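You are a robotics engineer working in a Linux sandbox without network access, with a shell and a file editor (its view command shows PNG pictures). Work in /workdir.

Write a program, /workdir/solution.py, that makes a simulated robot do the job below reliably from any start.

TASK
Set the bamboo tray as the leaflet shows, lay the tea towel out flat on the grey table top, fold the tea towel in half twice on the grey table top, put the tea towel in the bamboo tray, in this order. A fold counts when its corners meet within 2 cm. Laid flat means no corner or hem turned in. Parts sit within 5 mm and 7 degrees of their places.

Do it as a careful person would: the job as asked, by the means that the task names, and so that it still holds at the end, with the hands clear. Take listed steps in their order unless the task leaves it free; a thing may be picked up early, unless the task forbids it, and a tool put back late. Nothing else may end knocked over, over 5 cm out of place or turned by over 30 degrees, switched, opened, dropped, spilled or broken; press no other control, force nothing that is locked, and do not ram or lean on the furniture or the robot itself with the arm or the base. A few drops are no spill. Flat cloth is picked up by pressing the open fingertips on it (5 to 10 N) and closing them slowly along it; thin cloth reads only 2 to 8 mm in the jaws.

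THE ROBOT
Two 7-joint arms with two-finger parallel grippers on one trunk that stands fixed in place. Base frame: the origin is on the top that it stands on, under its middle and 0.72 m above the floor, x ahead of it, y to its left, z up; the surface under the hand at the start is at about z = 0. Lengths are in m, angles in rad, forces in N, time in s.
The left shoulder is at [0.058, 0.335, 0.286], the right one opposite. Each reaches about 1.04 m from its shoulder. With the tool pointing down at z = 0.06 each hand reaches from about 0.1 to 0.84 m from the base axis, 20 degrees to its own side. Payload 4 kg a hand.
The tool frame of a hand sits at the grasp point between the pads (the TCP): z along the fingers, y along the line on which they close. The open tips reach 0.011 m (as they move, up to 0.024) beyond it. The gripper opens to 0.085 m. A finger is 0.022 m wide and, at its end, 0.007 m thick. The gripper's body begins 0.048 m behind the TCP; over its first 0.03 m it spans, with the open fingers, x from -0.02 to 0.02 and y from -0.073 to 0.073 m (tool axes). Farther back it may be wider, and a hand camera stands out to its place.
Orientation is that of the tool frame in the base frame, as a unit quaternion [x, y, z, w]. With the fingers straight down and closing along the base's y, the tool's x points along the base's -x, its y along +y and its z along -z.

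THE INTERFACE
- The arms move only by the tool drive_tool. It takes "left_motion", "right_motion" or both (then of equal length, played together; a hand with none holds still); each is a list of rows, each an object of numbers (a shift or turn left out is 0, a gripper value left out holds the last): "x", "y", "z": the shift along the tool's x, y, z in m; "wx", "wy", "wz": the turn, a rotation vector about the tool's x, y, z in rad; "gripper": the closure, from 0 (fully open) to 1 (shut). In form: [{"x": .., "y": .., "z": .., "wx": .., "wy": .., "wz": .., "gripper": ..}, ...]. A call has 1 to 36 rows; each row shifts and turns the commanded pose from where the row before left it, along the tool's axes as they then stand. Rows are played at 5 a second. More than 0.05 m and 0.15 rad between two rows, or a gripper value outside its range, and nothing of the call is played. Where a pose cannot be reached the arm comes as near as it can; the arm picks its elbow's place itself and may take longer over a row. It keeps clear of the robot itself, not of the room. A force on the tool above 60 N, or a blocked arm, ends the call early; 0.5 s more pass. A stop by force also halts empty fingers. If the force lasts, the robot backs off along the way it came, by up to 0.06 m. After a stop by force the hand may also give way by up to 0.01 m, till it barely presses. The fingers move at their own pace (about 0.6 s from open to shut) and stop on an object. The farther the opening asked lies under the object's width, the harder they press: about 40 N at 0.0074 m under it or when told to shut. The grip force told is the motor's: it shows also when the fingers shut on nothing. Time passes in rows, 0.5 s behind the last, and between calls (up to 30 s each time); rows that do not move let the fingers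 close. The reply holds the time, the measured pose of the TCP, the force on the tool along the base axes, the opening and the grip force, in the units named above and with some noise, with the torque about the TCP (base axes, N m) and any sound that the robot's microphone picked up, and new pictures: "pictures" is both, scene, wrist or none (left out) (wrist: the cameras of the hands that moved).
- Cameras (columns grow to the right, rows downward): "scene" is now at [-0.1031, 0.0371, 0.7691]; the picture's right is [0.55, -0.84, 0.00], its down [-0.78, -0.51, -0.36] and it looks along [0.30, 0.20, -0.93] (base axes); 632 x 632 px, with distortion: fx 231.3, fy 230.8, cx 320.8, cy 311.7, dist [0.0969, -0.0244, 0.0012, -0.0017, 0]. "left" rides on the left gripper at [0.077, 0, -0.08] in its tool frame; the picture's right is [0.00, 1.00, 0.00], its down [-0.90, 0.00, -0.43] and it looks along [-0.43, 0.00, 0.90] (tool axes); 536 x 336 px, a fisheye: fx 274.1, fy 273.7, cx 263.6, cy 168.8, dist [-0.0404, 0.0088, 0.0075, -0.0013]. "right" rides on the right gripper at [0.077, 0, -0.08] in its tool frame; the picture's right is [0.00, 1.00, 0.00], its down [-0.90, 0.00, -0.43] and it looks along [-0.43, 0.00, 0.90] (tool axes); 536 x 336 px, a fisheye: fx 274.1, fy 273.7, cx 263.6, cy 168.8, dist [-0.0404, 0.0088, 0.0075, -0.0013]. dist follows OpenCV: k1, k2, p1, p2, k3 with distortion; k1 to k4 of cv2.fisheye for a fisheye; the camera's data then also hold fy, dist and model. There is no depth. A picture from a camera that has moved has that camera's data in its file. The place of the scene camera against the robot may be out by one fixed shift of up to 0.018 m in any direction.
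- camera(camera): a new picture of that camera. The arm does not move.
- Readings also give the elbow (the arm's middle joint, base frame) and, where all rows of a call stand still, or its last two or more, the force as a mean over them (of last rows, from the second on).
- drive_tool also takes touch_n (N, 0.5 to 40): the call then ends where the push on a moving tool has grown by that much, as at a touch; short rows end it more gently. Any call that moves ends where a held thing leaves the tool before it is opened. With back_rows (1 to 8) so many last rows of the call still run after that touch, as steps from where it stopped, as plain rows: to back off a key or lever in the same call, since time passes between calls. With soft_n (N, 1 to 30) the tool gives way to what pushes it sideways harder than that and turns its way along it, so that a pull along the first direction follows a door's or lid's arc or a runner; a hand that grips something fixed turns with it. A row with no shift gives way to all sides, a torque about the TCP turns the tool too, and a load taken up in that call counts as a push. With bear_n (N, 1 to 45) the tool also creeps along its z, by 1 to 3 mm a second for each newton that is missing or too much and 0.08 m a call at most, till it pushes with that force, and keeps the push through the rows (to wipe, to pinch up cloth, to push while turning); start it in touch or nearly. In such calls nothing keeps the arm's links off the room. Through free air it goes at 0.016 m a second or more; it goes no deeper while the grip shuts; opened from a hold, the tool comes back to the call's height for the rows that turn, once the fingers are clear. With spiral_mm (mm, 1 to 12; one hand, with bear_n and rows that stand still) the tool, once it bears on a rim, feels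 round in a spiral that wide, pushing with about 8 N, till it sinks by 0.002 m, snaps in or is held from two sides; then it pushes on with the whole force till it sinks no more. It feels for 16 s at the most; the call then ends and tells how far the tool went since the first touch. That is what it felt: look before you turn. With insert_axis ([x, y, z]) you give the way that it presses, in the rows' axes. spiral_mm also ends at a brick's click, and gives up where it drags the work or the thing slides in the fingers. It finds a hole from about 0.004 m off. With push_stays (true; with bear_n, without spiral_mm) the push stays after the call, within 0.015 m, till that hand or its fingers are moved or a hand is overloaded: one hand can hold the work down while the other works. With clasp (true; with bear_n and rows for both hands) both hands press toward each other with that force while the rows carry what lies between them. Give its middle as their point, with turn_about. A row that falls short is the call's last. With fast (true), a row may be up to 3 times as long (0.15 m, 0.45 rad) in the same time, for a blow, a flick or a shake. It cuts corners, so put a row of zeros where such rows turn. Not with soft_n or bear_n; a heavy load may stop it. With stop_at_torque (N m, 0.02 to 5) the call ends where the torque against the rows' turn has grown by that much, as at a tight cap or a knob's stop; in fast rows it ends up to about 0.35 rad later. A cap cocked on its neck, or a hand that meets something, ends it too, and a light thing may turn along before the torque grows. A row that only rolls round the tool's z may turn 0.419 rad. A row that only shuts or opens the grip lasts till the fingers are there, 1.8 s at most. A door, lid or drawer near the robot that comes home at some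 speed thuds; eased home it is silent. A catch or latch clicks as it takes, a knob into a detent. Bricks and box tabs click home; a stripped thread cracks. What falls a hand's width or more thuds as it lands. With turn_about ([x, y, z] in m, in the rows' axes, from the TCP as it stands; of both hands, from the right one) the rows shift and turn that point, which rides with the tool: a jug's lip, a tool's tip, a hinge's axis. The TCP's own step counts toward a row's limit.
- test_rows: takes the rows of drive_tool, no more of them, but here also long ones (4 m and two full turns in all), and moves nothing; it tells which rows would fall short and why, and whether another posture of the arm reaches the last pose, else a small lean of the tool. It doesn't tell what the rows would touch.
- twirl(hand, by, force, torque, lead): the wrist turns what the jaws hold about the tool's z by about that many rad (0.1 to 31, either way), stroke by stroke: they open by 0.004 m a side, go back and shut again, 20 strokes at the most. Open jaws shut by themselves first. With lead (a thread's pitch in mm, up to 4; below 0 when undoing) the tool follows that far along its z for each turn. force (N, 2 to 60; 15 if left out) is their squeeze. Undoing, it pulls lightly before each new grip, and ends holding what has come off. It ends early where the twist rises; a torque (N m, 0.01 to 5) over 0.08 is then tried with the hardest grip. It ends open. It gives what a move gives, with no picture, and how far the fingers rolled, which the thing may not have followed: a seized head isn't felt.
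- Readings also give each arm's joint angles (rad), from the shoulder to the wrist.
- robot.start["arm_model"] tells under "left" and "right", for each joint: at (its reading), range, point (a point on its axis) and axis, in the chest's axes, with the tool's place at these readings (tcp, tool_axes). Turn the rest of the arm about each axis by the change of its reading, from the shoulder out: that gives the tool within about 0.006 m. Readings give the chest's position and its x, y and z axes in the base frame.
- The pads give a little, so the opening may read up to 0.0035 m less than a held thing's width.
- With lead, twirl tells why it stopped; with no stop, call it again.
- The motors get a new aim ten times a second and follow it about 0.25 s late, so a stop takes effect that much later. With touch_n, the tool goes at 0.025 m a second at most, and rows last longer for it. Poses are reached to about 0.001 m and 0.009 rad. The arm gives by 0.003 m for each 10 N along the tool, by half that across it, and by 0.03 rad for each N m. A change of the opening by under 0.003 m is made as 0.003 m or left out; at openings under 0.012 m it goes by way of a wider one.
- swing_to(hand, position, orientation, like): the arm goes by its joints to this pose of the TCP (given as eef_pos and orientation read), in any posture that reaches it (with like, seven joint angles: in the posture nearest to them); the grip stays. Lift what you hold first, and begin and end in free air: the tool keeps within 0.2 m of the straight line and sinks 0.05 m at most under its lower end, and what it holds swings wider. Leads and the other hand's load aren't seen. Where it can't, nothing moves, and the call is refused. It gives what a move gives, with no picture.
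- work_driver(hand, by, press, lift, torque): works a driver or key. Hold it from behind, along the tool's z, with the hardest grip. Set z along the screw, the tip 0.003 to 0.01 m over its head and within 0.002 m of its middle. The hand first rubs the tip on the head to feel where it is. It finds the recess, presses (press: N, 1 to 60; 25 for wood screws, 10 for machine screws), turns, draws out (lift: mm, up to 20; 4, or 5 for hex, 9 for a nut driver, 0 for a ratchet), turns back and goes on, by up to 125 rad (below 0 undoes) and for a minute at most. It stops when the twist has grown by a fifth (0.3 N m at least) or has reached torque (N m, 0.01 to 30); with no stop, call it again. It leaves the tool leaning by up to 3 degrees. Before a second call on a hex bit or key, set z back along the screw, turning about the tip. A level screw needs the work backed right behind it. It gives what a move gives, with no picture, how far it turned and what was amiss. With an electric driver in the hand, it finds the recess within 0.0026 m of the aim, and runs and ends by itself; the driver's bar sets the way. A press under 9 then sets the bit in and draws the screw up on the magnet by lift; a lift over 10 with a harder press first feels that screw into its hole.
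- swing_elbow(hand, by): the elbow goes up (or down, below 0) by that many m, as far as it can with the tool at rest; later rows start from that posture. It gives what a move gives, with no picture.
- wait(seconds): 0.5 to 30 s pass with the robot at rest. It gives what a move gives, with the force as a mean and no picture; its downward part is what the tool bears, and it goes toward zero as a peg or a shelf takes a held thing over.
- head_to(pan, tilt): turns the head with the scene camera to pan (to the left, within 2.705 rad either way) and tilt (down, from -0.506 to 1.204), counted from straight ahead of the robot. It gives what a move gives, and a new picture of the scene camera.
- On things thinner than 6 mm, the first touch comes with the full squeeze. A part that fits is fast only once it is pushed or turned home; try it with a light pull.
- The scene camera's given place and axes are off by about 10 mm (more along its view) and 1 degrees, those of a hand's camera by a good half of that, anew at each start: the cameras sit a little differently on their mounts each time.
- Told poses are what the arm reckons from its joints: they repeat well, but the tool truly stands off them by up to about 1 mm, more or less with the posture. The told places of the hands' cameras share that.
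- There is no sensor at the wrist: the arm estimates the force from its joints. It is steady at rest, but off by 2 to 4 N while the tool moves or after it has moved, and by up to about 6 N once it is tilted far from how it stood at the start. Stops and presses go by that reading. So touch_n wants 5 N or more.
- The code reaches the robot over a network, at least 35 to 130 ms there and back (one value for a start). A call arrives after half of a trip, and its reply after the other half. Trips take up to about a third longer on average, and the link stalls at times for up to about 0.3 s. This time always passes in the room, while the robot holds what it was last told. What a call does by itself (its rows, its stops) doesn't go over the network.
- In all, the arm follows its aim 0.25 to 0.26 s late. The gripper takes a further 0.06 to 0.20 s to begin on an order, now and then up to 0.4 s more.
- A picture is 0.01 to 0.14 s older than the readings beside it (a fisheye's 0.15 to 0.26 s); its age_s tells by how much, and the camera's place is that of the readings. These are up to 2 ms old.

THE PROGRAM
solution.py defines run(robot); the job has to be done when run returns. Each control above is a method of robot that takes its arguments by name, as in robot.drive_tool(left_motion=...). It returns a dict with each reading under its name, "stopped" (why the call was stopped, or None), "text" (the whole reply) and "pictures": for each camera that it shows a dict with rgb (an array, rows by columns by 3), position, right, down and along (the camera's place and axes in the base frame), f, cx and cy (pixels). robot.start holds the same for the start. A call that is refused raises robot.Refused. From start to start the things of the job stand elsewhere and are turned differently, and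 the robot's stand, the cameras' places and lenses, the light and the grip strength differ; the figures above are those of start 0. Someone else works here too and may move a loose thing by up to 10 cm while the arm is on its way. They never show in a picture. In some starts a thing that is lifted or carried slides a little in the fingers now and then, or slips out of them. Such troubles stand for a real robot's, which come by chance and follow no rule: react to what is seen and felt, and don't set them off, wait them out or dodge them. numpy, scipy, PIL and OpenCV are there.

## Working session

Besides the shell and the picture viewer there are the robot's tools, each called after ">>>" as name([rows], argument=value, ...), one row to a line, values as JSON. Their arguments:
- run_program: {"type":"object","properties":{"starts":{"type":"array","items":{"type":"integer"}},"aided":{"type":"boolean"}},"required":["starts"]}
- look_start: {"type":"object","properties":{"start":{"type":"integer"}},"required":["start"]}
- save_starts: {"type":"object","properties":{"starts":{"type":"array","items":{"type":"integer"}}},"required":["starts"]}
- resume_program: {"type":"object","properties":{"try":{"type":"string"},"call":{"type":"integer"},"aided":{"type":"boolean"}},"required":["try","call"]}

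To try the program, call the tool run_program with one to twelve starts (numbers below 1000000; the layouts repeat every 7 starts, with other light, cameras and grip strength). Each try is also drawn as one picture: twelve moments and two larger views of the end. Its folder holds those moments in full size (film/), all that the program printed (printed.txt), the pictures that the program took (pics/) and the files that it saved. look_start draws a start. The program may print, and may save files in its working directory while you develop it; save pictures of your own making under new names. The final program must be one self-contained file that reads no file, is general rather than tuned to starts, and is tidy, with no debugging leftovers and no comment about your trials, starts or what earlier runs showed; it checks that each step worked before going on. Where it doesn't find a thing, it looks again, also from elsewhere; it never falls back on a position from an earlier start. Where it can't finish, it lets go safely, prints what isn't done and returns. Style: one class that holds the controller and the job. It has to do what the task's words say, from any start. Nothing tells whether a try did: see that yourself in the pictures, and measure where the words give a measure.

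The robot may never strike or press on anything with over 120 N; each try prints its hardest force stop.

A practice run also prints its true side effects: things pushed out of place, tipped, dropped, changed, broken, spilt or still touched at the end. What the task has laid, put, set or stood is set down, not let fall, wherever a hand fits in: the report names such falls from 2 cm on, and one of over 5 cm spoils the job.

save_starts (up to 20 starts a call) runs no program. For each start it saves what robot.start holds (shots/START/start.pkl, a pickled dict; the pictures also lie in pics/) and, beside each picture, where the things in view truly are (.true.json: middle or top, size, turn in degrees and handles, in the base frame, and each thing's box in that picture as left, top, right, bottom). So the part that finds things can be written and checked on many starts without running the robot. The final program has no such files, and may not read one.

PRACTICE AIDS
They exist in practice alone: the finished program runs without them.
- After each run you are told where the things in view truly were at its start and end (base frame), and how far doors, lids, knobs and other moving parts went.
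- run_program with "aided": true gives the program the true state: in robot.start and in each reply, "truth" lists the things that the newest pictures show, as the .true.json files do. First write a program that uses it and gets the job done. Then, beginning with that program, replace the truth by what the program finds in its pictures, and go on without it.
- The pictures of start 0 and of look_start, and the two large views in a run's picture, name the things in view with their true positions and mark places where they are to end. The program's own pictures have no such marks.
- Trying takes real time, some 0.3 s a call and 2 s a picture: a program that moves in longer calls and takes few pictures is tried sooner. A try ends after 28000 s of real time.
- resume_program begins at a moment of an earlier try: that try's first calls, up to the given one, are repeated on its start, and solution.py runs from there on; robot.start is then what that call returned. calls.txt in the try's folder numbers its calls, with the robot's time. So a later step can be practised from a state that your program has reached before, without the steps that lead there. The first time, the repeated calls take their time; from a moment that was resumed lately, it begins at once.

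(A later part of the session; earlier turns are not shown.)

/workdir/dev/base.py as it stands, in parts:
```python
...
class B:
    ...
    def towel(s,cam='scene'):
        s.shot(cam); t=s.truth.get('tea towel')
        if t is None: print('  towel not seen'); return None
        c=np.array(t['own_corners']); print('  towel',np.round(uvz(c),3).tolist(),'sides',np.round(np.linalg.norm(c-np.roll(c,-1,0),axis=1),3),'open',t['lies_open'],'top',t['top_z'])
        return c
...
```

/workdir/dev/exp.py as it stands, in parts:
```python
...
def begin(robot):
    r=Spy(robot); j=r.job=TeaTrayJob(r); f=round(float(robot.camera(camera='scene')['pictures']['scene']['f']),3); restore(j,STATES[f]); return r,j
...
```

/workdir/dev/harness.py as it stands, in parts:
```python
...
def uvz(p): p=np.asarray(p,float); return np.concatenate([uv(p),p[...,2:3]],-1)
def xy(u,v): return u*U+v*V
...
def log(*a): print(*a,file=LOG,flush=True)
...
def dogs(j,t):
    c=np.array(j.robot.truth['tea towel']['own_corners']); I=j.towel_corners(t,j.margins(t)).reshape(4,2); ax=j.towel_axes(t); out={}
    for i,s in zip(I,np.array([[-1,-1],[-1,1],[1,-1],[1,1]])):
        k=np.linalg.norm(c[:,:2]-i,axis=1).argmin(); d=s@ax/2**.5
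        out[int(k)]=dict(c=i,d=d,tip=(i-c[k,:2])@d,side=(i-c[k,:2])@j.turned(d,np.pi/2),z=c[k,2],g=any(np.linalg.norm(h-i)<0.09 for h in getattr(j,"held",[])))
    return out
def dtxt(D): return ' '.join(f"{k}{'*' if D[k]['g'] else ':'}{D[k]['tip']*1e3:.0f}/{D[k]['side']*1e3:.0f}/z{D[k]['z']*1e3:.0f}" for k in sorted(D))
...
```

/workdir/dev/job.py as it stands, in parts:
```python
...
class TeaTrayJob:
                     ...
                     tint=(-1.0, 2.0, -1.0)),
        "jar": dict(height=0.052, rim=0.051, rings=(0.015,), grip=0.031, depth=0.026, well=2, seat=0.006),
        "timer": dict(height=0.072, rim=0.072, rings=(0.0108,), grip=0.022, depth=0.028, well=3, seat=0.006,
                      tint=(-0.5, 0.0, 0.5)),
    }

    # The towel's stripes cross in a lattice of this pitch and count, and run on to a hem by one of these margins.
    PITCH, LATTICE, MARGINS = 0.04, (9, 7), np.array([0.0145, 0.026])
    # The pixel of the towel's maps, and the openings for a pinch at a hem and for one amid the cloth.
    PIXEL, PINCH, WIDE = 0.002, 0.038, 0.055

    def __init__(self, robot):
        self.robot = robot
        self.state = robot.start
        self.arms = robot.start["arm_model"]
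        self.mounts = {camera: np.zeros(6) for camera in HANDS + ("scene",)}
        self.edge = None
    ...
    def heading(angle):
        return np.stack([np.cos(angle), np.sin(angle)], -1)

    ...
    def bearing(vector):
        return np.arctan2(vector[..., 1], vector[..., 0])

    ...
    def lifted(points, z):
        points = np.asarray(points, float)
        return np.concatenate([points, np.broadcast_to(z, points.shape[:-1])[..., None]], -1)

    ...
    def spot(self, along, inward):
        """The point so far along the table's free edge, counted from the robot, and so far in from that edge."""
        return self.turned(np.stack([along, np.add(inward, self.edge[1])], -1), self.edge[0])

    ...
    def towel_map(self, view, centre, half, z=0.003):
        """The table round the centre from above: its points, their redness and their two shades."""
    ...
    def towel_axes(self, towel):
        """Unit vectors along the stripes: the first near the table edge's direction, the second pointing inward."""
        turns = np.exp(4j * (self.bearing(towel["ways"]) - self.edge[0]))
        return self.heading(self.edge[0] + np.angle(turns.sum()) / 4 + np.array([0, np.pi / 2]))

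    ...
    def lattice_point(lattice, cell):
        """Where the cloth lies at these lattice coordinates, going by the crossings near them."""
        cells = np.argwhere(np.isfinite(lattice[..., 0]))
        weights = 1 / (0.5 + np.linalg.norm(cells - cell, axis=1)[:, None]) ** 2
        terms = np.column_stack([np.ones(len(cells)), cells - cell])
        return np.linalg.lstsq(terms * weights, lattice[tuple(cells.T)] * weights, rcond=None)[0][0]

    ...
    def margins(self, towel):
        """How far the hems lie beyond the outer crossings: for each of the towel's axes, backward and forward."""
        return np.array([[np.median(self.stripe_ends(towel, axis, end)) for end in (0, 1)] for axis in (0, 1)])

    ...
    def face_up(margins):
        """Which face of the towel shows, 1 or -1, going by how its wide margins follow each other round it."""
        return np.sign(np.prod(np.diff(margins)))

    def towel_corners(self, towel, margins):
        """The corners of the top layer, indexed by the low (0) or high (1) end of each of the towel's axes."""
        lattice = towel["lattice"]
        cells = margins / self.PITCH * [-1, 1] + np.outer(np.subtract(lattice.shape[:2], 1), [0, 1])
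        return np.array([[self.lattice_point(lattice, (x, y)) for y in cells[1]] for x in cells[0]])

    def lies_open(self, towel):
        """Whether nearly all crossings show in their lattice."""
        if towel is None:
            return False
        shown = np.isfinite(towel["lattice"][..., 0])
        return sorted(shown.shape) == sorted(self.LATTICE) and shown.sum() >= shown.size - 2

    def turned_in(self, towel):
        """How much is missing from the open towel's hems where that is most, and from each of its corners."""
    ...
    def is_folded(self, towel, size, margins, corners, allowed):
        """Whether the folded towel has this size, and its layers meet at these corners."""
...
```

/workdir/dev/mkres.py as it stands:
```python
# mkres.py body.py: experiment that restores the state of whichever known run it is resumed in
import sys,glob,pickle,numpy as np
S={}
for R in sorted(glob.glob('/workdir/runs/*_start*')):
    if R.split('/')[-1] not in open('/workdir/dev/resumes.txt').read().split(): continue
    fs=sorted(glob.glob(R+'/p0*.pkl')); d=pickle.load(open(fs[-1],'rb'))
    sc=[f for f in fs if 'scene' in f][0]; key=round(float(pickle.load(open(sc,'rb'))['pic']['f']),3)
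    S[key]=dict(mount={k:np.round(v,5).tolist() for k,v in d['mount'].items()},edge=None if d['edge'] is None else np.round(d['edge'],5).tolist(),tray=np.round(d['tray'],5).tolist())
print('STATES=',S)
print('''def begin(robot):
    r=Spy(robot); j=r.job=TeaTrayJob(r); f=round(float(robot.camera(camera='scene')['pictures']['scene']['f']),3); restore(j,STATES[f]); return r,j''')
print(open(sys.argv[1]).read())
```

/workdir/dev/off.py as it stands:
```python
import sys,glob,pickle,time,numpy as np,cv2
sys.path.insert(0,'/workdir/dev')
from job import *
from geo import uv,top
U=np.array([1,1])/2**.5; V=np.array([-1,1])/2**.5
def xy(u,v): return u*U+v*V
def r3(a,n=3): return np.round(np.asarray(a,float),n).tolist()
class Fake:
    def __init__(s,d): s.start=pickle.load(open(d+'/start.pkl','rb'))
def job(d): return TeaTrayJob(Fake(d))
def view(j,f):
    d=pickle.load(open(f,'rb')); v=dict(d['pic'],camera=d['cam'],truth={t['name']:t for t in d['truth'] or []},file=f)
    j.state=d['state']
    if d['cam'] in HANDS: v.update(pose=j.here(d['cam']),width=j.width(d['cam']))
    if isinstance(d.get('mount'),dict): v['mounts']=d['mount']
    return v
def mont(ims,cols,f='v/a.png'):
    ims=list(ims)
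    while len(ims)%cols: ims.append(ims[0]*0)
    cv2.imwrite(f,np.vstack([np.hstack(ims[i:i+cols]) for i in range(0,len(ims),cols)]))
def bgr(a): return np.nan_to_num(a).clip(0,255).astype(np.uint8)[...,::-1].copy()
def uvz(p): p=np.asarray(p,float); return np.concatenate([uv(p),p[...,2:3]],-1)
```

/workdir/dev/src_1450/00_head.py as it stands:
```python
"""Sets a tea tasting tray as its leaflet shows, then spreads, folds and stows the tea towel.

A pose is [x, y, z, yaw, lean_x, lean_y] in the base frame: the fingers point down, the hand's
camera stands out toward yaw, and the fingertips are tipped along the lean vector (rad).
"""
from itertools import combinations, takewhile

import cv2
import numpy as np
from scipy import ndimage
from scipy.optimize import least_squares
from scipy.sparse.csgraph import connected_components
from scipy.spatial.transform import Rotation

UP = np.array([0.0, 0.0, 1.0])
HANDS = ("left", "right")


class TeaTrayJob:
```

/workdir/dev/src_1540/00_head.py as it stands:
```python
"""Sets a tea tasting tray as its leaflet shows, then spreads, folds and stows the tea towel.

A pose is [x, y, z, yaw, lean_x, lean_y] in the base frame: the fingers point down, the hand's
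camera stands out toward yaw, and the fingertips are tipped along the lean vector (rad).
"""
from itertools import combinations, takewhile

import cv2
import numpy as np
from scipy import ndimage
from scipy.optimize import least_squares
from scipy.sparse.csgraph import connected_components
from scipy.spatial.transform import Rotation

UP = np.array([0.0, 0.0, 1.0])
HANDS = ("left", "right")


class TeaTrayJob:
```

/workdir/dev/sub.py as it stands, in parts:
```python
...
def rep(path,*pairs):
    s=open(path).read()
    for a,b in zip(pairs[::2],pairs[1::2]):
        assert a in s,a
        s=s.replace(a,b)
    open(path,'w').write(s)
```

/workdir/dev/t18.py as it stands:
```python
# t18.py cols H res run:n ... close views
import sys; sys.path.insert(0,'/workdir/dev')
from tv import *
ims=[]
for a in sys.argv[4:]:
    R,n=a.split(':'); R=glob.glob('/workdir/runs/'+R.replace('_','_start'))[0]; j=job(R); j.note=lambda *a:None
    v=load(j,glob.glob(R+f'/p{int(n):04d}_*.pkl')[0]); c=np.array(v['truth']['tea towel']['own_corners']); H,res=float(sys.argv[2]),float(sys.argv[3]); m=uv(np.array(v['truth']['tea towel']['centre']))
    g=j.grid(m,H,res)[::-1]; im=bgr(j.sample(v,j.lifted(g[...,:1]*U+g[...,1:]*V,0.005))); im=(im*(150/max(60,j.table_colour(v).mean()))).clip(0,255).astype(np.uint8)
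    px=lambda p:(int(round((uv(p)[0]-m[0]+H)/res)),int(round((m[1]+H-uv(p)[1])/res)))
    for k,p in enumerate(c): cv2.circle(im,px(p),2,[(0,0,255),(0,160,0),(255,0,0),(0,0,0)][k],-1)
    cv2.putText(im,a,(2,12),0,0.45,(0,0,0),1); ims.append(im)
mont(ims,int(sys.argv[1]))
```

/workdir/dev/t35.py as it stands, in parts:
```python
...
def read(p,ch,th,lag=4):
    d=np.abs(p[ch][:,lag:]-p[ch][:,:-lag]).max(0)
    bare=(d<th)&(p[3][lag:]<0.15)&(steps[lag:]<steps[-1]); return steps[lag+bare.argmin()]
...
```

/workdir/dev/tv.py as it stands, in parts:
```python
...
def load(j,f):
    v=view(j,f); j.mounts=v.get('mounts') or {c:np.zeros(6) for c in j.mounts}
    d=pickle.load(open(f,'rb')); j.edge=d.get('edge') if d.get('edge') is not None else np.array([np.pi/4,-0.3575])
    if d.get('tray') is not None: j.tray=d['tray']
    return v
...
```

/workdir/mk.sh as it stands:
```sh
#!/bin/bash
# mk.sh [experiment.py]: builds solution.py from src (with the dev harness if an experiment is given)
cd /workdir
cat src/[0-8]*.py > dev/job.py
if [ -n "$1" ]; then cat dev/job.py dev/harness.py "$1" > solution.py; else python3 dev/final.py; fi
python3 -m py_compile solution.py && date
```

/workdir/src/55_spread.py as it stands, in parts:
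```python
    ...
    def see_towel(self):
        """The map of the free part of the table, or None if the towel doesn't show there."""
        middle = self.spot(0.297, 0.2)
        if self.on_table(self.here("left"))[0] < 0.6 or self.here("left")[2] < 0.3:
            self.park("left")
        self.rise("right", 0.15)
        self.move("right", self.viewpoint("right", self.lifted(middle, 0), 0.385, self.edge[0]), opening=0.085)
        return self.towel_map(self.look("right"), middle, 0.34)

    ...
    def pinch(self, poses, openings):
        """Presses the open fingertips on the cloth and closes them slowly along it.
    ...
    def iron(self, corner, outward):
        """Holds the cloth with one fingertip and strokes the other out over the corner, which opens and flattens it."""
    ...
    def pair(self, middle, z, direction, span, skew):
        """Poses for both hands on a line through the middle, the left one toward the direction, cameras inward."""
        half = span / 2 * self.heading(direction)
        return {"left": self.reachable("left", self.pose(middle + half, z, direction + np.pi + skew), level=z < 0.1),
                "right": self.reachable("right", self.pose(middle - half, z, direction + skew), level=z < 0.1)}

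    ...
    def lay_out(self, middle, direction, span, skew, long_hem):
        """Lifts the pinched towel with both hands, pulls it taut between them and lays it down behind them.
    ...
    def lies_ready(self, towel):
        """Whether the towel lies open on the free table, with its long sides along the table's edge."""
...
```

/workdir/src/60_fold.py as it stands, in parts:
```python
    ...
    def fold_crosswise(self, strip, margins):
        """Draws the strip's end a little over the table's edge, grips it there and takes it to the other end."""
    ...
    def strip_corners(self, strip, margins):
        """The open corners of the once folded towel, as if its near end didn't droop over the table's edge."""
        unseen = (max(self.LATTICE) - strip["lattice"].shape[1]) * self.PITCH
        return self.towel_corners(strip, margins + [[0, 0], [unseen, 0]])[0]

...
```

```bash
cd /workdir; python3 dev/t18.py 4 0.19 0.0008 078_166:307 077_155:317 070_138:281 078_164:286 078_166:285 $(for r in 077_start155 070_start138; do n=$(grep "REP FLAT" runs/$r/log.txt | head -1 | cut -d' ' -f4); echo ${r/start/}:$n; done) 078_164:264; sed -n '/REP FLAT/,/REP FOLD1/p' runs/077_start155/log.txt | cut -c1-230 | head -14;  sed -n '/REP FLAT/,/REP FOLD1/p' runs/078_start164/log.txt | cut -c1-230 | head -14
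```

```text
NOTE REP FLAT 294  z [2, 8, 8, 2] 0.99 0.008
295 drive_tool t558/753  l[0.6792, -0.0205, 0.3302] w0.0552 F[-2.6, -0.5, -2.0] q[-0.6, 0.4, -0.5, 1.3, 0.2, 1.5, -0.6] r[0.3555, -0.1595, 0.3859] w0.0552 F[0.6, -0.7, -0.6] q[0.9, 0.7, -0.2, 0.7, 0.1, 1.8, -0.3] 
296 drive_tool t566/759  l[0.4457, -0.1384, 0.0381] w0.0552 F[-0.9, 1.0, -0.9] q[-0.3, 0.9, -1.0, 2.1, 1.1, 0.8, 1.4] r[0.1508, -0.1423, 0.0376] w0.0552 F[0.7, 0.0, 0.5] q[1.1, 0.6, -0.1, 2.1, 0.2, 0.4, -0.9] 
297 drive_tool t567/762 {'touch_n': 5} l[0.4454, -0.1382, 0.0237] w0.0552 F[-1.7, 0.2, -0.7] q[-0.3, 0.9, -1.0, 2.1, 1.1, 0.8, 1.4] r[0.1504, -0.1428, 0.0236] w0.0552 F[2.5, 0.0, 0.9] q[1.1, 0.6, -0.1, 2.1, 0.2, 0.4, -0.9] 
298 drive_tool t575/804 {'bear_n': 8} l[0.4449, -0.1394, 0.0253] w0.0024 F[-3.6, 1.2, 8.3] q[-0.3, 0.9, -1.0, 2.1, 1.1, 0.8, 1.4] r[0.1518, -0.1435, 0.0255] w0.0024 F[2.7, 0.1, 7.8] q[1.1, 0.6, -0.1, 2.1, 0.2, 0.4, -0.9] 
299 drive_tool t576/808  l[0.4448, -0.1382, 0.0294] w0.0024 F[-1.4, -0.9, -2.6] q[-0.3, 0.9, -1.0, 2.1, 1.1, 0.8, 1.4] r[0.151, -0.143, 0.029] w0.0024 F[2.6, 0.9, -3.2] q[1.1, 0.6, -0.1, 2.1, 0.2, 0.4, -0.9] 
300 drive_tool t578/820  l[0.4443, -0.1396, 0.1902] w0.0024 F[-2.6, -0.1, -1.2] q[-0.5, 0.6, -1.2, 1.9, 0.6, 1.1, 1.4] r[0.1492, -0.1438, 0.1905] w0.0024 F[2.4, 1.1, -1.3] q[0.9, 0.3, -0.3, 1.9, 0.1, 0.9, -0.5] 
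301 drive_tool t583/844  l[0.1679, -0.0238, 0.1574] w0.0024 F[0.8, 0.1, -0.2] q[0.3, 0.2, -1.0, 2.3, 0.2, 0.7, -0.7] r[0.1667, -0.3173, 0.1563] w0.0024 F[-1.2, 1.7, 1.7] q[0.3, 0.4, -0.5, 2.0, 0.2, 0.8, 1.4] 
302 wait t584/850 {'seconds': 1.0} 
303 drive_tool t586/857  l[0.3281, -0.0238, 0.0949] w0.0024 F[-0.8, -1.5, -1.8] q[-0.1, 0.4, -0.8, 2.5, 0.5, 0.5, -0.4] r[0.328, -0.3172, 0.094] w0.0024 F[-0.3, -0.1, -0.9] q[0.5, 0.8, -0.4, 1.5, 0.4, 0.9, 1.4] 
304 camera scene towel [[0.247, -0.347, 0.001], [0.24, -0.337, 0.01], [0.274, 0.013, 0.003], [0.252, 0.011, 0.001]] 0.33 0.091
NOTE REP SUB brush1 304 01:-6/11|15 23:-22/-2|22 z [1, 10, 3, 1] 0.33 0.091
305 drive_tool t589/871  l[0.1677, -0.0237, 0.156] w0.0024 F[0.2, -1.4, -0.7] q[-0.8, -0.3, -1.8, 2.3, -0.4, 0.8, 0.1] r[0.1661, -0.3187, 0.1567] w0.0024 F[-0.2, 1.3, 0.2] q[0.3, 0.4, -0.5, 2.0, 0.3, 0.8, 1.4] 
306 wait t590/874 {'seconds': 1.0} 
NOTE REP FLAT 264  z [2, 10, 14, 3] 1.0 0.014
265 drive_tool t491/631  l[0.6801, -0.0201, 0.3305] w0.0552 F[-0.1, 0.4, -0.7] q[-0.4, 0.4, -0.2, 1.3, 0.1, 1.4, -0.5] r[0.3439, -0.1603, 0.3855] w0.0552 F[0.7, 0.9, 0.9] q[0.8, 0.6, -0.5, 0.8, 0.3, 1.8, -0.4] 
266 drive_tool t498/638  l[0.4405, -0.0957, 0.0381] w0.0552 F[-0.8, 0.4, -0.3] q[-0.1, 0.6, -0.6, 2.2, 0.8, 0.5, 1.7] r[0.1441, -0.1178, 0.0383] w0.0552 F[0.1, 1.7, 1.4] q[1.0, 0.6, -0.3, 2.1, 0.4, 0.5, -1.1] 
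267 drive_tool t500/640 {'touch_n': 5} l[0.4417, -0.0967, 0.0239] w0.0552 F[-1.4, 0.4, 0.2] q[-0.1, 0.7, -0.5, 2.2, 0.8, 0.4, 1.6] r[0.1452, -0.1177, 0.0242] w0.0552 F[0.0, 1.7, 1.5] q[1.0, 0.7, -0.3, 2.1, 0.4, 0.4, -1.1] 
268 drive_tool t512/673 {'bear_n': 8} l[0.4419, -0.0985, 0.0256] w0.0019 F[0.3, -0.8, 8.1] q[-0.1, 0.7, -0.5, 2.2, 0.8, 0.4, 1.6] r[0.1464, -0.1173, 0.0258] w0.0024 F[1.2, 0.1, 7.9] q[1.0, 0.7, -0.3, 2.1, 0.4, 0.4, -1.1] 
269 drive_tool t513/675  l[0.4417, -0.0969, 0.0306] w0.0019 F[-1.8, -0.5, -0.1] q[-0.1, 0.7, -0.5, 2.2, 0.8, 0.4, 1.6] r[0.1459, -0.117, 0.0304] w0.0024 F[0.7, 0.6, 0.6] q[1.0, 0.6, -0.3, 2.1, 0.4, 0.4, -1.1] 
270 drive_tool t515/681  l[0.44, -0.0968, 0.1899] w0.0019 F[-1.1, 0.7, -1.4] q[-0.4, 0.3, -0.8, 2.0, 0.3, 0.9, 1.7] r[0.1438, -0.1178, 0.1904] w0.0024 F[1.0, 2.2, 1.6] q[0.8, 0.3, -0.6, 1.9, 0.2, 0.9, -0.6] 
271 drive_tool t520/695  l[0.1682, -0.0216, 0.1566] w0.0019 F[-1.1, 0.6, 0.5] q[0.4, 0.2, -0.9, 2.3, 0.2, 0.7, -0.7] r[0.1694, -0.3193, 0.1572] w0.0024 F[0.1, 2.3, 0.1] q[0.0, 0.5, -0.8, 2.0, 0.4, 0.9, 1.2] 
272 wait t522/698 {'seconds': 1.0} 
273 drive_tool t524/704  l[0.3286, -0.0226, 0.0946] w0.0019 F[0.5, 0.1, 0.1] q[-0.0, 0.3, -0.7, 2.5, 0.5, 0.5, -0.3] r[0.328, -0.3201, 0.0955] w0.0024 F[-0.4, 1.6, 1.5] q[0.3, 0.8, -0.7, 1.5, 0.6, 1.0, 1.2] 
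274 camera scene towel [[0.255, -0.347, 0.001], [0.252, -0.346, 0.013], [0.247, 0.009, 0.012], [0.253, 0.008, 0.001]] 0.35 0.086
NOTE REP SUB brush1 274 01:-4/1|13 23:6/-1|13 z [1, 13, 12, 1] 0.35 0.086
275 drive_tool t528/717  l[0.1675, -0.0223, 0.1571] w0.0019 F[-1.7, 0.0, 1.0] q[0.3, 0.2, -1.1, 2.3, 0.3, 0.7, -0.8] r[0.1694, -0.3193, 0.1574] w0.0024 F[0.2, 1.1, 0.1] q[0.1, 0.5, -0.8, 2.0, 0.4, 0.9, 1.2] 
276 wait t529/720 {'seconds': 1.0} 
```

View /workdir/v/a.png

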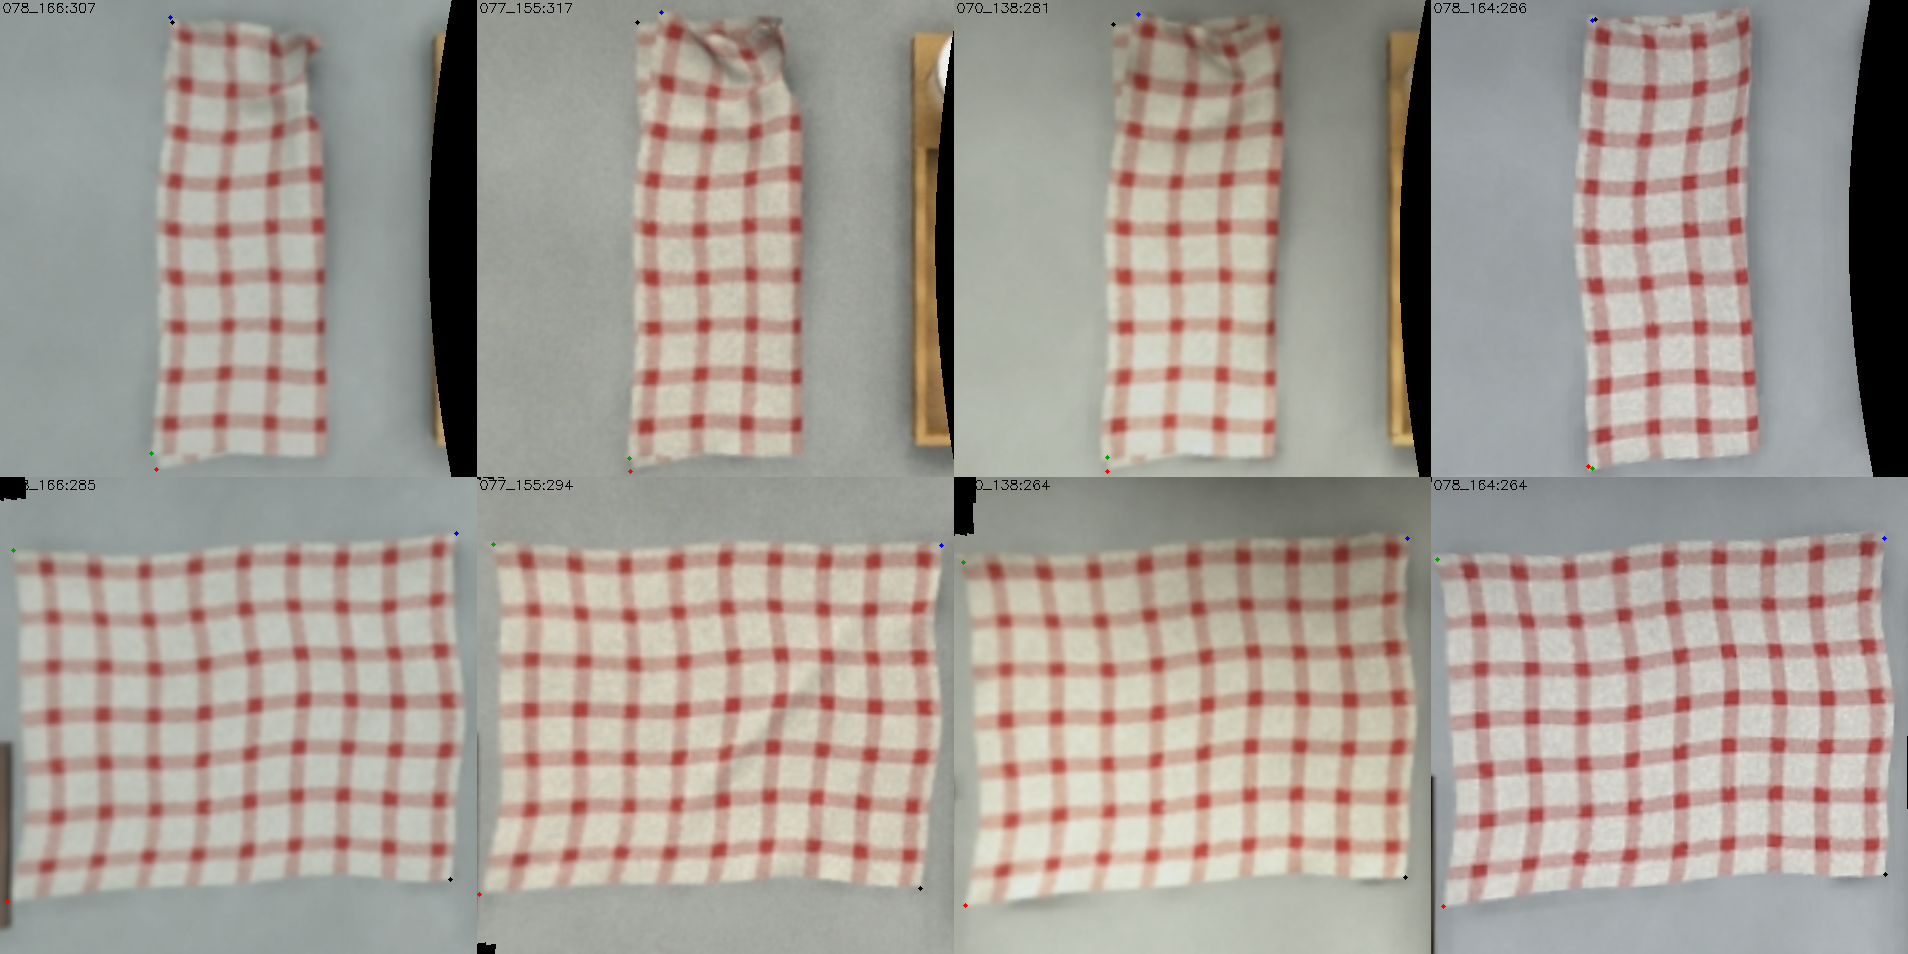

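```bash
cd /workdir; cat mkr.sh; cat dev/ir2.py; cat dev/resumes.txt; for r in 078_start166 077_start155 070_start138; do grep -n "camera" runs/$r/calls.txt | sed -n '/^2[6-9]\|^3[0-2]/p' | cut -c1-80 | head -8; echo; done
```

```text
#!/bin/bash
cd /workdir; cat > dev/body.py; python3 dev/mkres.py dev/body.py > dev/exp.py && ./mk.sh dev/exp.py
def cs(j,tag,I):
    j.robot.camera(camera='scene'); t=j.robot.truth.get('tea towel')
    if not t: print(tag,'unseen'); return
    c=np.array(t['own_corners']); out=[]
    for i,d in I:
        k=np.linalg.norm(c[:,:2]-i,axis=1).argmin(); out.append(f"{k}:{(i-c[k,:2])@d*1e3:.0f}/{(i-c[k,:2])@j.turned(d,np.pi/2)*1e3:.0f}/z{c[k,2]*1e3:.0f}")
    print(tag,round(j.state['time_s']),*out)
def corners(j):
    t=j.towel_map(j.look('right'),j.spot(0.31,0.2),0.34); P=j.towel_corners(t,j.margins(t))
    return [(P[e],(2*np.array(e)-1)@j.towel_axes(t)/2**.5) for e in np.ndindex(2,2)]
def close_view(j,p,d):
    yaw=j.bearing(d); reach=j.bearing(p-j.foot('right'))
    j.rise('right',0.1); j.move('right',j.viewpoint('right',j.lifted(p,0),0.12,reach+j.wrap(2*(yaw-reach))/2),opening=0.085); j.look('right')
def fresh(j,tag):
    t=j.see_towel(); P=j.towel_corners(t,j.margins(t)); I=[(P[e],(2*np.array(e)-1)@j.towel_axes(t)/2**.5) for e in np.ndindex(2,2)]
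    h,c=j.turned_in(t); print(tag,round(j.state['time_s']),dtxt(dogs(j,t)),'seen',round(h*1e3),np.round(c.ravel()*1e3),np.round(uv(P.reshape(4,2))*1e3).tolist()); return I
def fold1(j,t=None):
    t=t or j.see_towel(); m=j.margins(t); j.fold_lengthwise(t,m); (near,far),(back,front)=m
    s=j.see_towel(); m=np.array([[front,back],[near,far]]); rep(j,'FOLD1'); print('fold1',j.robot.n,np.round(uvz(j.robot.truth['tea towel']['own_corners']),3).tolist(),int(np.isnan(s['lattice'][...,0]).sum()))
    return s,m
def undo(j,s,m,inset,op):
    near,far=j.strip_corners(s,m); d=j.bearing(far-near); mid=(near+far)/2-inset*j.heading(d+np.pi/2); span=np.linalg.norm(far-near)-0.05
    ok=j.pinch(j.pair(mid,0.024,d,span,0),[op,op]); print('pinch',ok,j.width('left'),j.width('right'))
    if ok: j.backward=False; j.lay_out(mid,d,span,0,True)
    t=j.see_towel(); rep(j,'UNDO'); print('undo',j.robot.n,j.robot.truth['tea towel']['lies_open'],j.lies_open(t))
    if j.lies_open(t): print(dtxt(dogs(j,t)))
def st(j,tag,cams=('left',)):
    for c in cams: j.robot.camera(camera=c)
    c=uvz(j.robot.truth['tea towel']['own_corners']); a,b=j.here('left'),j.here('right'); d=uv(a[:2]-b[:2]); d/=np.linalg.norm(d); n=np.array([-d[1],d[0]])
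    rel=lambda k,h:np.round(np.r_[(c[k,:2]-uv(h[:2]))@d,(c[k,:2]-uv(h[:2]))@n,c[k,2]]*1e3).astype(int).tolist()
    print(tag,j.robot.n,'L2',rel(2,a),'L3',rel(3,a),'R1',rel(1,b),'R0',rel(0,b),j.width('left'),j.width('right'))
def hang(j):
    self=j
    towel=j.towel_map(j.look('right'),j.spot(0.31,0.2),0.34); margins=j.margins(towel)
    right, left = self.towel_corners(towel, margins).mean(1)
    middle, direction, span = (left + right) / 2, self.bearing(left - right), np.linalg.norm(left - right) - 0.06
    middle, direction = middle + 0.0057 * self.heading(direction + np.pi / 2), direction + 0.008
    skew = -0.38 * self.face_up(margins)
    self.pinch(self.pair(middle, 0.024, direction, span, skew), [0.055, 0.055])
    self.follow_pairs(self.pair(middle, 0.19, direction, span, 0), step=0.02)
    return span
def way(j,span,w,**k):
    d=j.edge[0]+np.pi/2; f=j.heading(j.edge[0])
    j.follow_pairs(*(j.pair(j.spot(0.398,0.19)-back*f,z,d,span,0) for back,z in w),**k)
062_start118 062_start121 062_start115 062_start120 062_start117 062_start113
066_start124 066_start122 066_start123 066_start125 066_start128 066_start131
070_start145 070_start138 070_start139 070_start137
28:28 48.8 s camera
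31:31 51.9 s camera
273:273 553.5 s camera
285:285 579.7 s camera
295:295 606.1 s camera
307:307 630.0 s camera
325:325 681.4 s camera

28:28 45.6 s camera
31:31 48.5 s camera
264:264 480.0 s camera
282:282 531.3 s camera
294:294 556.8 s camera
304:304 585.6 s camera
317:317 615.8 s camera

28:28 48.2 s camera
31:31 51.2 s camera
264:264 491.6 s camera
281:281 538.5 s camera
286:286 547.9 s camera
289:289 551.1 s camera
292:292 554.3 s camera
307:307 590.4 s camera
```

```bash
cd /workdir; cat dev/mkres.py; tail -30 dev/exp.py
```

```text
# mkres.py body.py: experiment that restores the state of whichever known run it is resumed in
import sys,glob,pickle,numpy as np
S={}
for R in sorted(glob.glob('/workdir/runs/*_start*')):
    if R.split('/')[-1] not in open('/workdir/dev/resumes.txt').read().split(): continue
    fs=sorted(glob.glob(R+'/p0*.pkl')); d=pickle.load(open(fs[-1],'rb'))
    sc=[f for f in fs if 'scene' in f][0]; key=round(float(pickle.load(open(sc,'rb'))['pic']['f']),3)
    S[key]=dict(mount={k:np.round(v,5).tolist() for k,v in d['mount'].items()},edge=None if d['edge'] is None else np.round(d['edge'],5).tolist(),tray=np.round(d['tray'],5).tolist())
print('STATES=',S)
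print('''def begin(robot):
    r=Spy(robot); j=r.job=TeaTrayJob(r); f=round(float(robot.camera(camera='scene')['pictures']['scene']['f']),3); restore(j,STATES[f]); return r,j''')
print(open(sys.argv[1]).read())
    s=j.see_towel(); m=np.array([[front,back],[near,far]]); rep(j,'FOLD1'); print('fold1',j.robot.n,np.round(uvz(j.robot.truth['tea towel']['own_corners']),3).tolist(),int(np.isnan(s['lattice'][...,0]).sum()))
    return s,m
def undo(j,s,m,inset,op):
    near,far=j.strip_corners(s,m); d=j.bearing(far-near); mid=(near+far)/2-inset*j.heading(d+np.pi/2); span=np.linalg.norm(far-near)-0.05
    ok=j.pinch(j.pair(mid,0.024,d,span,0),[op,op]); print('pinch',ok,j.width('left'),j.width('right'))
    if ok: j.backward=False; j.lay_out(mid,d,span,0,True)
    t=j.see_towel(); rep(j,'UNDO'); print('undo',j.robot.n,j.robot.truth['tea towel']['lies_open'],j.lies_open(t))
    if j.lies_open(t): print(dtxt(dogs(j,t)))
def st(j,tag,cams=('left',)):
    for c in cams: j.robot.camera(camera=c)
    c=uvz(j.robot.truth['tea towel']['own_corners']); a,b=j.here('left'),j.here('right'); d=uv(a[:2]-b[:2]); d/=np.linalg.norm(d); n=np.array([-d[1],d[0]])
    rel=lambda k,h:np.round(np.r_[(c[k,:2]-uv(h[:2]))@d,(c[k,:2]-uv(h[:2]))@n,c[k,2]]*1e3).astype(int).tolist()
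    print(tag,j.robot.n,'L2',rel(2,a),'L3',rel(3,a),'R1',rel(1,b),'R0',rel(0,b),j.width('left'),j.width('right'))
def hang(j):
    self=j
    towel=j.towel_map(j.look('right'),j.spot(0.31,0.2),0.34); margins=j.margins(towel)
    right, left = self.towel_corners(towel, margins).mean(1)
    middle, direction, span = (left + right) / 2, self.bearing(left - right), np.linalg.norm(left - right) - 0.06
    middle, direction = middle + 0.0057 * self.heading(direction + np.pi / 2), direction + 0.008
    skew = -0.38 * self.face_up(margins)
    self.pinch(self.pair(middle, 0.024, direction, span, skew), [0.055, 0.055])
    self.follow_pairs(self.pair(middle, 0.19, direction, span, 0), step=0.02)
    return span
def way(j,span,w,**k):
    d=j.edge[0]+np.pi/2; f=j.heading(j.edge[0])
    j.follow_pairs(*(j.pair(j.spot(0.398,0.19)-back*f,z,d,span,0) for back,z in w),**k)
def run(robot):
    r,j=begin(robot); END[0]=760
    s,m=fold1(j); j.unfold(s,m); j.make_strip()
```

```bash
cd /workdir; cat > dev/t41.py <<'E'
import sys,re; sys.path.insert(0,'/workdir/dev')
from tv import *
from scipy.optimize import least_squares
out=[]
for R in sorted(sum([glob.glob('runs/'+a+'*') for a in sys.argv[1:]],[])):
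    L=open(R+'/log.txt').read().split('\n')
    for i,l in enumerate(L):
        if l.startswith('NOTE REP FLAT'):
            k=next((k for k in range(i,len(L)) if 'REP FOLD1' in L[k]),None)
            if k is None: continue
            n=int(l.split()[3]); j=job(R); j.note=lambda *a:None
            v=load(j,glob.glob(R+f'/p{n:04d}_*.pkl')[0]); t=j.towel_map(v,j.spot(0.31,0.2),0.34); m=j.margins(t); face=j.face_up(m)
            T=[eval(a) for a in re.findall(r'[lr](\[.*?\])',[x for x in L[i:k] if 'touch_n' in x][0])]
            a,b=xy(*T[0][:2]),xy(*T[1][:2]); d=j.bearing(a-b); w=j.heading(d+np.pi/2-0.38*face); s=''
            for p in (a,b):
                for sg in (-1,1):
                    q=p+sg*0.031*w; c=least_squares(lambda c:j.lattice_point(t['lattice'],c)-q,[4.,3.],diff_step=1e-3).x*40
                    c=c+np.round((m[:,0]-0.02)/abs(m[:,0]-0.02))*[6,6]+20
                    s+=' %4.0f/%4.0f'%tuple(c)
            ax=j.towel_axes(t); lat=t['lattice']
            f=re.findall(r'(\d\d):(-?\d+)/(-?\d+)\|(\d+)',L[k])
            out.append((face,s,R[5:8],R[14:],' '.join('%s/%s'%x[1:3] for x in f),'BAD' if R[14:] in('138','145','155','166') else '',np.round(m.ravel()*1e3)))
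for o in sorted(out,key=lambda o:o[:2]): print(*o)
E
python3 dev/t41.py 070 077 078
```

```text
-1.0   338/ 119  315/ 178   35/ 116   10/ 172 077 148 5/1 1/-1  [26. 15. 14. 25.]
-1.0   338/ 119  317/ 178   36/ 118   12/ 174 070 137 11/-4 33/16  [27. 15. 14. 27.]
-1.0   348/ 118  325/ 175   44/ 115   20/ 172 077 146 14/8 -2/-16  [15. 26. 26. 14.]
-1.0   349/ 117  325/ 174   46/ 114   22/ 171 077 150 -6/-1 4/-1  [15. 26. 26. 14.]
1.0   313/ 118  335/ 177   11/ 115   33/ 172 078 168 2/-4 6/1  [26. 14. 26. 14.]
1.0   313/ 118  335/ 177   13/ 116   35/ 174 078 166 -4/13 1/-4 BAD [26. 14. 26. 14.]
1.0   314/ 116  337/ 175   12/ 114   34/ 171 070 140 -1/-1 9/1  [26. 15. 27. 14.]
1.0   314/ 116  337/ 175   12/ 115   34/ 173 077 154 -1/-1 6/-1  [26. 14. 26. 14.]
1.0   314/ 116  337/ 175   12/ 116   34/ 173 070 145 7/4 59/-36 BAD [26. 14. 26. 15.]
1.0   314/ 117  336/ 176   11/ 115   33/ 172 077 152 -2/1 6/-1  [26. 14. 27. 14.]
1.0   314/ 117  336/ 177   12/ 116   33/ 173 078 162 -2/-1 4/1  [25. 14. 26. 14.]
1.0   315/ 115  338/ 174   10/ 116   33/ 173 078 163 -1/-1 8/-1  [27. 14. 26. 14.]
1.0   315/ 115  338/ 174   11/ 116   34/ 173 070 144 -4/-2 8/1  [26. 15. 26. 14.]
1.0   315/ 115  339/ 175   10/ 116   33/ 173 070 142 1/-2 4/3  [27. 14. 27. 15.]
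1.0   315/ 116  338/ 174   10/ 116   32/ 173 078 161 -1/1 4/-3  [27. 14. 26. 14.]
1.0   315/ 117  337/ 176   11/ 117   34/ 174 070 138 0/11 -20/-8 BAD [26. 14. 26. 15.]
1.0   315/ 117  337/ 176   12/ 116   33/ 173 077 153 -8/1 3/-1  [26. 14. 26. 15.]
1.0   315/ 117  337/ 176   12/ 116   34/ 173 077 155 -1/11 -19/-8 BAD [26. 14. 26. 14.]
1.0   315/ 117  337/ 176   12/ 118   34/ 175 078 160 -1/0 7/-0  [26. 14. 26. 15.]
1.0   315/ 117  338/ 175   12/ 115   34/ 172 078 164 3/-1 2/1  [26. 14. 26. 14.]
1.0   316/ 115  338/ 174   10/ 115   33/ 173 077 151 17/-13 8/16  [26. 15. 26. 14.]
1.0   316/ 115  339/ 174   11/ 116   33/ 173 070 141 -1/-1 6/-0  [27. 15. 26. 14.]
1.0   316/ 115  339/ 174   12/ 116   35/ 173 078 167 2/-4 2/-2  [26. 14. 25. 14.]
1.0   316/ 116  339/ 174   12/ 117   35/ 173 077 157 2/-1 4/1  [25. 14. 26. 14.]
1.0   316/ 116  339/ 175   10/ 116   31/ 173 078 159 -4/2 1/-4  [27. 14. 27. 15.]
1.0   316/ 116  340/ 175   11/ 115   34/ 173 077 147 -6/-1 6/1  [26. 15. 26. 14.]
1.0   316/ 117  339/ 175   10/ 115   32/ 173 077 149 -5/5 4/1  [27. 15. 26. 14.]
1.0   316/ 117  339/ 176   10/ 116   33/ 172 070 139 1/-5 1/1  [26. 15. 26. 14.]
1.0   316/ 117  339/ 176   11/ 116   33/ 174 078 169 1/-1 -3/-1  [26. 15. 26. 15.]
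1.0   317/ 115  339/ 174   11/ 115   32/ 172 078 158 -9/2 1/-3  [27. 15. 28. 15.]
1.0   317/ 115  340/ 174   11/ 114   33/ 172 077 156 1/-1 4/-0  [27. 14. 27. 14.]
1.0   317/ 116  339/ 175   11/ 115   32/ 172 070 143 -4/1 2/-4  [26. 15. 26. 14.]
1.0   322/ 119  345/ 176   25/ 116   44/ 175 078 165 4/-1 -4/-2  [15. 26. 14. 26.]
```

```bash
cd /workdir; cat > dev/t42.py <<'E'
import re,glob,sys
for R in sorted(glob.glob('runs/06[0-9]*')+glob.glob('runs/07*')):
    try: L=open(R+'/log.txt').read()
    except: continue
    ev=re.findall(r'NOTE X (iron|open|shut) (\d+)(.*)|NOTE (grips.*|span.*|draw)',L); out=[]; hit=False
    for t,n,rest,g in ev:
        if t in('iron','open'):
            c=re.findall(r'(\d)([:*])(-?\d+)/(-?\d+)/z(\d+)',rest); b=[f'{k}{s}{a}z{z}' for k,s,a,_,z in c if int(a)>17]
            hit|=bool(b); out.append(t[0].upper()+n+'('+' '.join(b)+')')
        elif t: out.append('x')
        elif g.startswith('grips'): out.append('near' if float(re.search(r', ([-0-9.]+)\]',g).group(1))<0.15 else 'far')
        elif g.startswith('span') and g.endswith('1.0'): out.append('B')
        elif g=='draw': out.append('D')
    if hit: s=' '.join(out); print(R[5:],s[max(0,s.index('O')-12):])
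E
python3 dev/t42.py | cut -c1-420
```

```text
062_start115  far x near O404(1*20z13) I416()
062_start117 x far x far O250() near O267(3*19z19) I283()
062_start121  far x near O306(3*23z18) near O323() I339() near O356() I372()
066_start124  far x near O266(3*27z18) near O283(1*29z15) I299(1*19z23)
070_start134 ar x near B O377(3:61z1) I389(3:61z1) near B O406(3:61z1) I422(3:63z1)
070_start135 ar x near B O287() near B O304(3*33z1) I320(3*38z1) near B O337(3*44z1) I353(3*43z1) near B O371(3*53z3) near B O388(3*53z2) near B x far x
077_start155 x far x far O252() I264() far O282() I294() x far x far x far O388() I400() near B O417(1*28z1) I433(1*25z1) far O451()
078_start166 x far x far O255() far O273() I285() x far x D x far x far x near B x near x D x far x far x near O499(1:40z1 3*40z1) I515(1:44z1 3*43z1) far O533(1:38z1 3*41z2) I549(1:40z1 3*46z1) far O568(1:39z1 3*42z3) I584(1:39z1 3*51z2) far x
```

```bash
cd /workdir; echo "078_start166 077_start155" >> dev/resumes.txt; cat > /tmp/e.py <<'E'
import sys; sys.path.insert(0,'dev')
from sub import *
rep('src/55_spread.py','middle = self.spot(0.297, 0.2)','middle = self.spot(0.3, 0.2)','self.lifted(middle, 0), 0.385, self.edge[0])','self.lifted(middle, 0), 0.405, self.edge[0])')
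rep('src/60_fold.py','''        right, left = self.towel_corners(towel, margins).mean(1)
        middle, direction = (left + right) / 2, self.bearing(left - right)
        span, across = np.linalg.norm(left - right) - 0.06, self.edge[0] + np.pi / 2
        middle, direction = middle + 0.0057 * self.heading(direction + np.pi / 2), direction + 0.008
''','''        first = self.PITCH / 2 - 0.006 * np.sign(np.diff(margins).ravel())
        right, left = (self.lattice_point(towel["lattice"], (place - first) / self.PITCH) for place in self.CREASE)
        middle, direction = (left + right) / 2, self.bearing(left - right)
        span, across = np.linalg.norm(left - right), self.edge[0] + np.pi / 2
''')
rep('src/00_head.py','''    # The pixel of''','''    # Where the hands pinch it for the first fold, measured on the cloth from its near right corner.
    CREASE = np.array([[0.0225, 0.1443], [0.3285, 0.1445]])
    # The pixel of''')
E
python3 /tmp/e.py
./mkr.sh <<'E'
def strip(j,m,tag):
    s=j.see_towel(); rep(j,tag); print(tag,j.robot.n,np.round(uvz(j.robot.truth['tea towel']['own_corners'])*1e3).astype(int).tolist(),j.robot.truth['tea towel']['top_z'],int(np.isnan(s['lattice'][...,0]).sum()),j.is_folded(s,np.array([0.14,0.36]),m,[(0,0),(0,1)],0.011))
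    return s
def fresh(j,tag):
    t=j.see_towel()
    if not j.lies_open(t): print(tag,j.robot.n,'shut'); return t
    h,c=j.turned_in(t); print(tag,j.robot.n,dtxt(dogs(j,t)),'seen',round(h*1e3),np.round(c.ravel()*1e3),j.lies_ready(t)); return t
def run(robot):
    r,j=begin(robot); j.board_home=j.board
    t=j.see_towel()
    if j.lies_open(t):
        fresh(j,'start'); P=j.towel_corners(t,j.margins(t)); a,b=P[0,0],P[1,0]; d=j.bearing(b-a)
        mid=(a+b)/2+0.02*j.heading(d+np.pi/2); span=np.linalg.norm(b-a)-0.07
        print('pinch',j.pinch(j.pair(mid,0.024,d,span,0),[j.PINCH]*2)); j.backward=False; j.lay_out(mid,d,span,0,True)
        for k in range(2):
            t=fresh(j,'flipped')
            if not j.lies_open(t): return
            P=j.towel_corners(t,j.margins(t)); c=j.turned_in(t)[1]
            for e in np.ndindex(2,2):
                if c[e]>0.0045: j.iron(P[e],(2*np.array(e)-1)@j.towel_axes(t)/2**.5)
        fresh(j,'ironed'); return
    m=np.array([[0.014,0.026],[0.026,0.014]]); s=strip(j,m,'S0')
    ac,le=j.towel_axes(s); near,far=j.strip_corners(s,m)
    j.iron(far+0.065*ac+0.005*le,le); s=strip(j,m,'S1')
    j.iron(far+0.11*ac+0.005*le,le); s=strip(j,m,'S2')
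    near,far=j.strip_corners(s,m); j.iron(far+0.02*(-ac),j.heading(j.bearing(-ac+0.4*le))); s=strip(j,m,'S3')
    j.fold_crosswise(s,m); p=j.see_towel(); rep(j,'FOLD2'); print(j.is_folded(p,np.array([0.14,0.18]),[[0.026],[0.026]],[(0,1)],0.0165))
E
```

```text
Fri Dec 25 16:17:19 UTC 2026Traceback (most recent call last):
  File "/tmp/e.py", line 13, in <module>
    rep('src/00_head.py','''    # The pixel of''','''    # Where the hands pinch it for the first fold, measured on the cloth from its near right corner.
    ~~~^^^^^^^^^^^^^^^^^^^^^^^^^^^^^^^^^^^^^^^^^^^^^^^^^^^^^^^^^^^^^^^^^^^^^^^^^^^^^^^^^^^^^^^^^^^^^^^^^^^^^^^^^^^^^^^^^^^^^^^^^^^^^^^^^^^^^^^^^^^^^^^^^^
        CREASE = np.array([[0.0225, 0.1443], [0.3285, 0.1445]])
        ^^^^^^^^^^^^^^^^^^^^^^^^^^^^^^^^^^^^^^^^^^^^^^^^^^^^^^^
        # The pixel of''')
        ^^^^^^^^^^^^^^^^^^
  File "/workdir/dev/sub.py", line 8, in rep
    assert a in s,a
           ^^^^^^
AssertionError:     # The pixel of
```

```bash
cd /workdir; cat > /tmp/e.py <<'E'
import sys; sys.path.insert(0,'dev')
from sub import *
rep('src/05_init.py','''    # The pixel of''','''    # Where the hands pinch it for the first fold, measured on the cloth from its near right corner.
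    CREASE = np.array([[0.0225, 0.1443], [0.3285, 0.1445]])
    # The pixel of''')
E
python3 /tmp/e.py; cp dev/body.py /tmp/b.py; ./mkr.sh < /tmp/b.py; grep -c CREASE solution.py
```

```text
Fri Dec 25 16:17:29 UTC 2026
2
```

>>> resume_program(try="078_start166", call=307, aided=true)

```text
start 166: the program ran to its end; ended at 731 s after 63 calls; force stops 0; side effects: none; picture: runs/079_start166/film.png
truly, at the start (base frame, m): brewing cup middle [0.388, 0.118, 0.037], turned 35.0 degrees; steel infuser middle [0.258, 0.025, 0.032], turned 35.0 degrees; china lid middle [0.379, 0.01, 0.021], turned 35.0 degrees; tasting bowl middle [0.306, -0.042, 0.027], turned 35.0 degrees; sample jar middle [0.446, 0.054, 0.032], turned 35.0 degrees; sand timer middle [0.32, 0.075, 0.042], turned 35.0 degrees; tea towel middle [0.588, 0.655, 0.017], its own corners [[0.648, 0.542, 0.001], [0.746, 0.611, 0.001], [0.558, 0.821, 0.001], [0.446, 0.727, 0.001]], 43% lying open; grey table top top [0.235, 0.289, 0.0], turned -135.0 degrees; bamboo tray top [0.589, 0.309, 0.006], turned 45.0 degrees; tasting leaflet middle [0.223, 0.575, 0.133], turned 53.0 degrees; short parts board middle [0.346, 0.039, 0.003], turned 35.0 degrees; bamboo tray middle [0.56, 0.338, 0.012], turned 45.0 degrees
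truly, at the end (base frame, m): brewing cup middle [0.414, 0.351, 0.037], turned 63.0 degrees; steel infuser middle [0.415, 0.35, 0.052], turned 83.0 degrees; china lid middle [0.416, 0.349, 0.086], turned 64.0 degrees; tasting bowl middle [0.469, 0.407, 0.027], turned 66.0 degrees; sample jar middle [0.519, 0.455, 0.032], turned 63.0 degrees; sand timer middle [0.556, 0.492, 0.042], turned 64.0 degrees; tea towel middle [0.323, 0.164, 0.006], its own corners [[0.209, 0.174, 0.015], [0.214, 0.169, 0.008], [0.217, 0.172, 0.002], [0.221, 0.17, 0.001]], 26% lying open; grey table top top [0.235, 0.289, 0.0], turned -135.0 degrees; bamboo tray top [0.59, 0.306, 0.006], turned 45.0 degrees; bamboo tray middle [0.561, 0.336, 0.012], turned 45.0 degrees; tasting leaflet middle [0.223, 0.575, 0.133], turned 53.0 degrees
S0 8 [[284, -344, 1], [279, -332, 9], [295, 18, 4], [296, 13, 1]] 0.029 3 True
S1 16 [[284, -344, 1], [280, -331, 9], [289, 19, 5], [294, 16, 1]] 0.027 3 True
S2 24 [[293, -331, 1], [290, -317, 9], [286, 35, 3], [292, 29, 1]] 0.027 3 True
S3 32 [[294, -327, 1], [291, -313, 9], [270, 37, 3], [275, 35, 1]] 0.027 3 True
True
```

```bash
cd /workdir; grep "NOTE REP\|folded" runs/079_start166/log.txt; python3 dev/t18.py 5 0.2 0.001 079_166:8 079_166:16 079_166:24 079_166:32 079_166:$(ls runs/079_start166/p*right.pkl | tail -1 | sed 's/.*p0//; s/_.*//')
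```

```text
NOTE REP S0 8 01:-4/13|16 23:1/-4|5 z [1, 9, 4, 1] 0.48 0.029
NOTE X folded [-2.0, -17.0] 0.0 [4.0, 9.0]
NOTE REP S1 16 01:-4/13|16 23:5/-4|7 z [1, 9, 5, 1] 0.49 0.027
NOTE X folded [-4.0, -13.0] 0.0 [4.0, 9.0]
NOTE REP S2 24 01:-3/14|16 23:6/-6|8 z [1, 9, 3, 1] 0.5 0.027
NOTE X folded [-2.0, -16.0] 0.0 [4.0, 9.0]
NOTE REP S3 32 01:-4/13|16 23:5/-2|6 z [1, 9, 3, 1] 0.51 0.027
NOTE X folded [-2.0, -14.0] 0.0 [4.0, 9.0]
NOTE REP SUB held1 52 01:-3/33|36 02:-4/44|59 03:-2/39|58 12:-1/11|27 13:1/6|29 23:2/-5|7 z [44, 29, 5, 1] 0.25 0.044
NOTE REP SUB open1 54 01:0/25|31 02:3/31|48 03:5/26|48 12:3/6|19 13:5/1|23 23:2/-5|7 z [41, 23, 5, 1] 0.25 0.041
NOTE REP SUB comb1 56 01:-1/-7|11 02:3/-7|15 03:5/-12|19 12:4/-0|7 13:6/-5|10 23:2/-5|5 z [15, 7, 2, 1] 0.26 0.035
NOTE REP FOLD2 62 01:0/-7|10 02:4/-7|15 03:6/-11|19 12:4/-0|7 13:6/-4|10 23:1/-4|5 z [15, 8, 2, 1] 0.26 0.035
NOTE X folded [-2.0, -4.0] 0.0 [3.0, 4.0]
```

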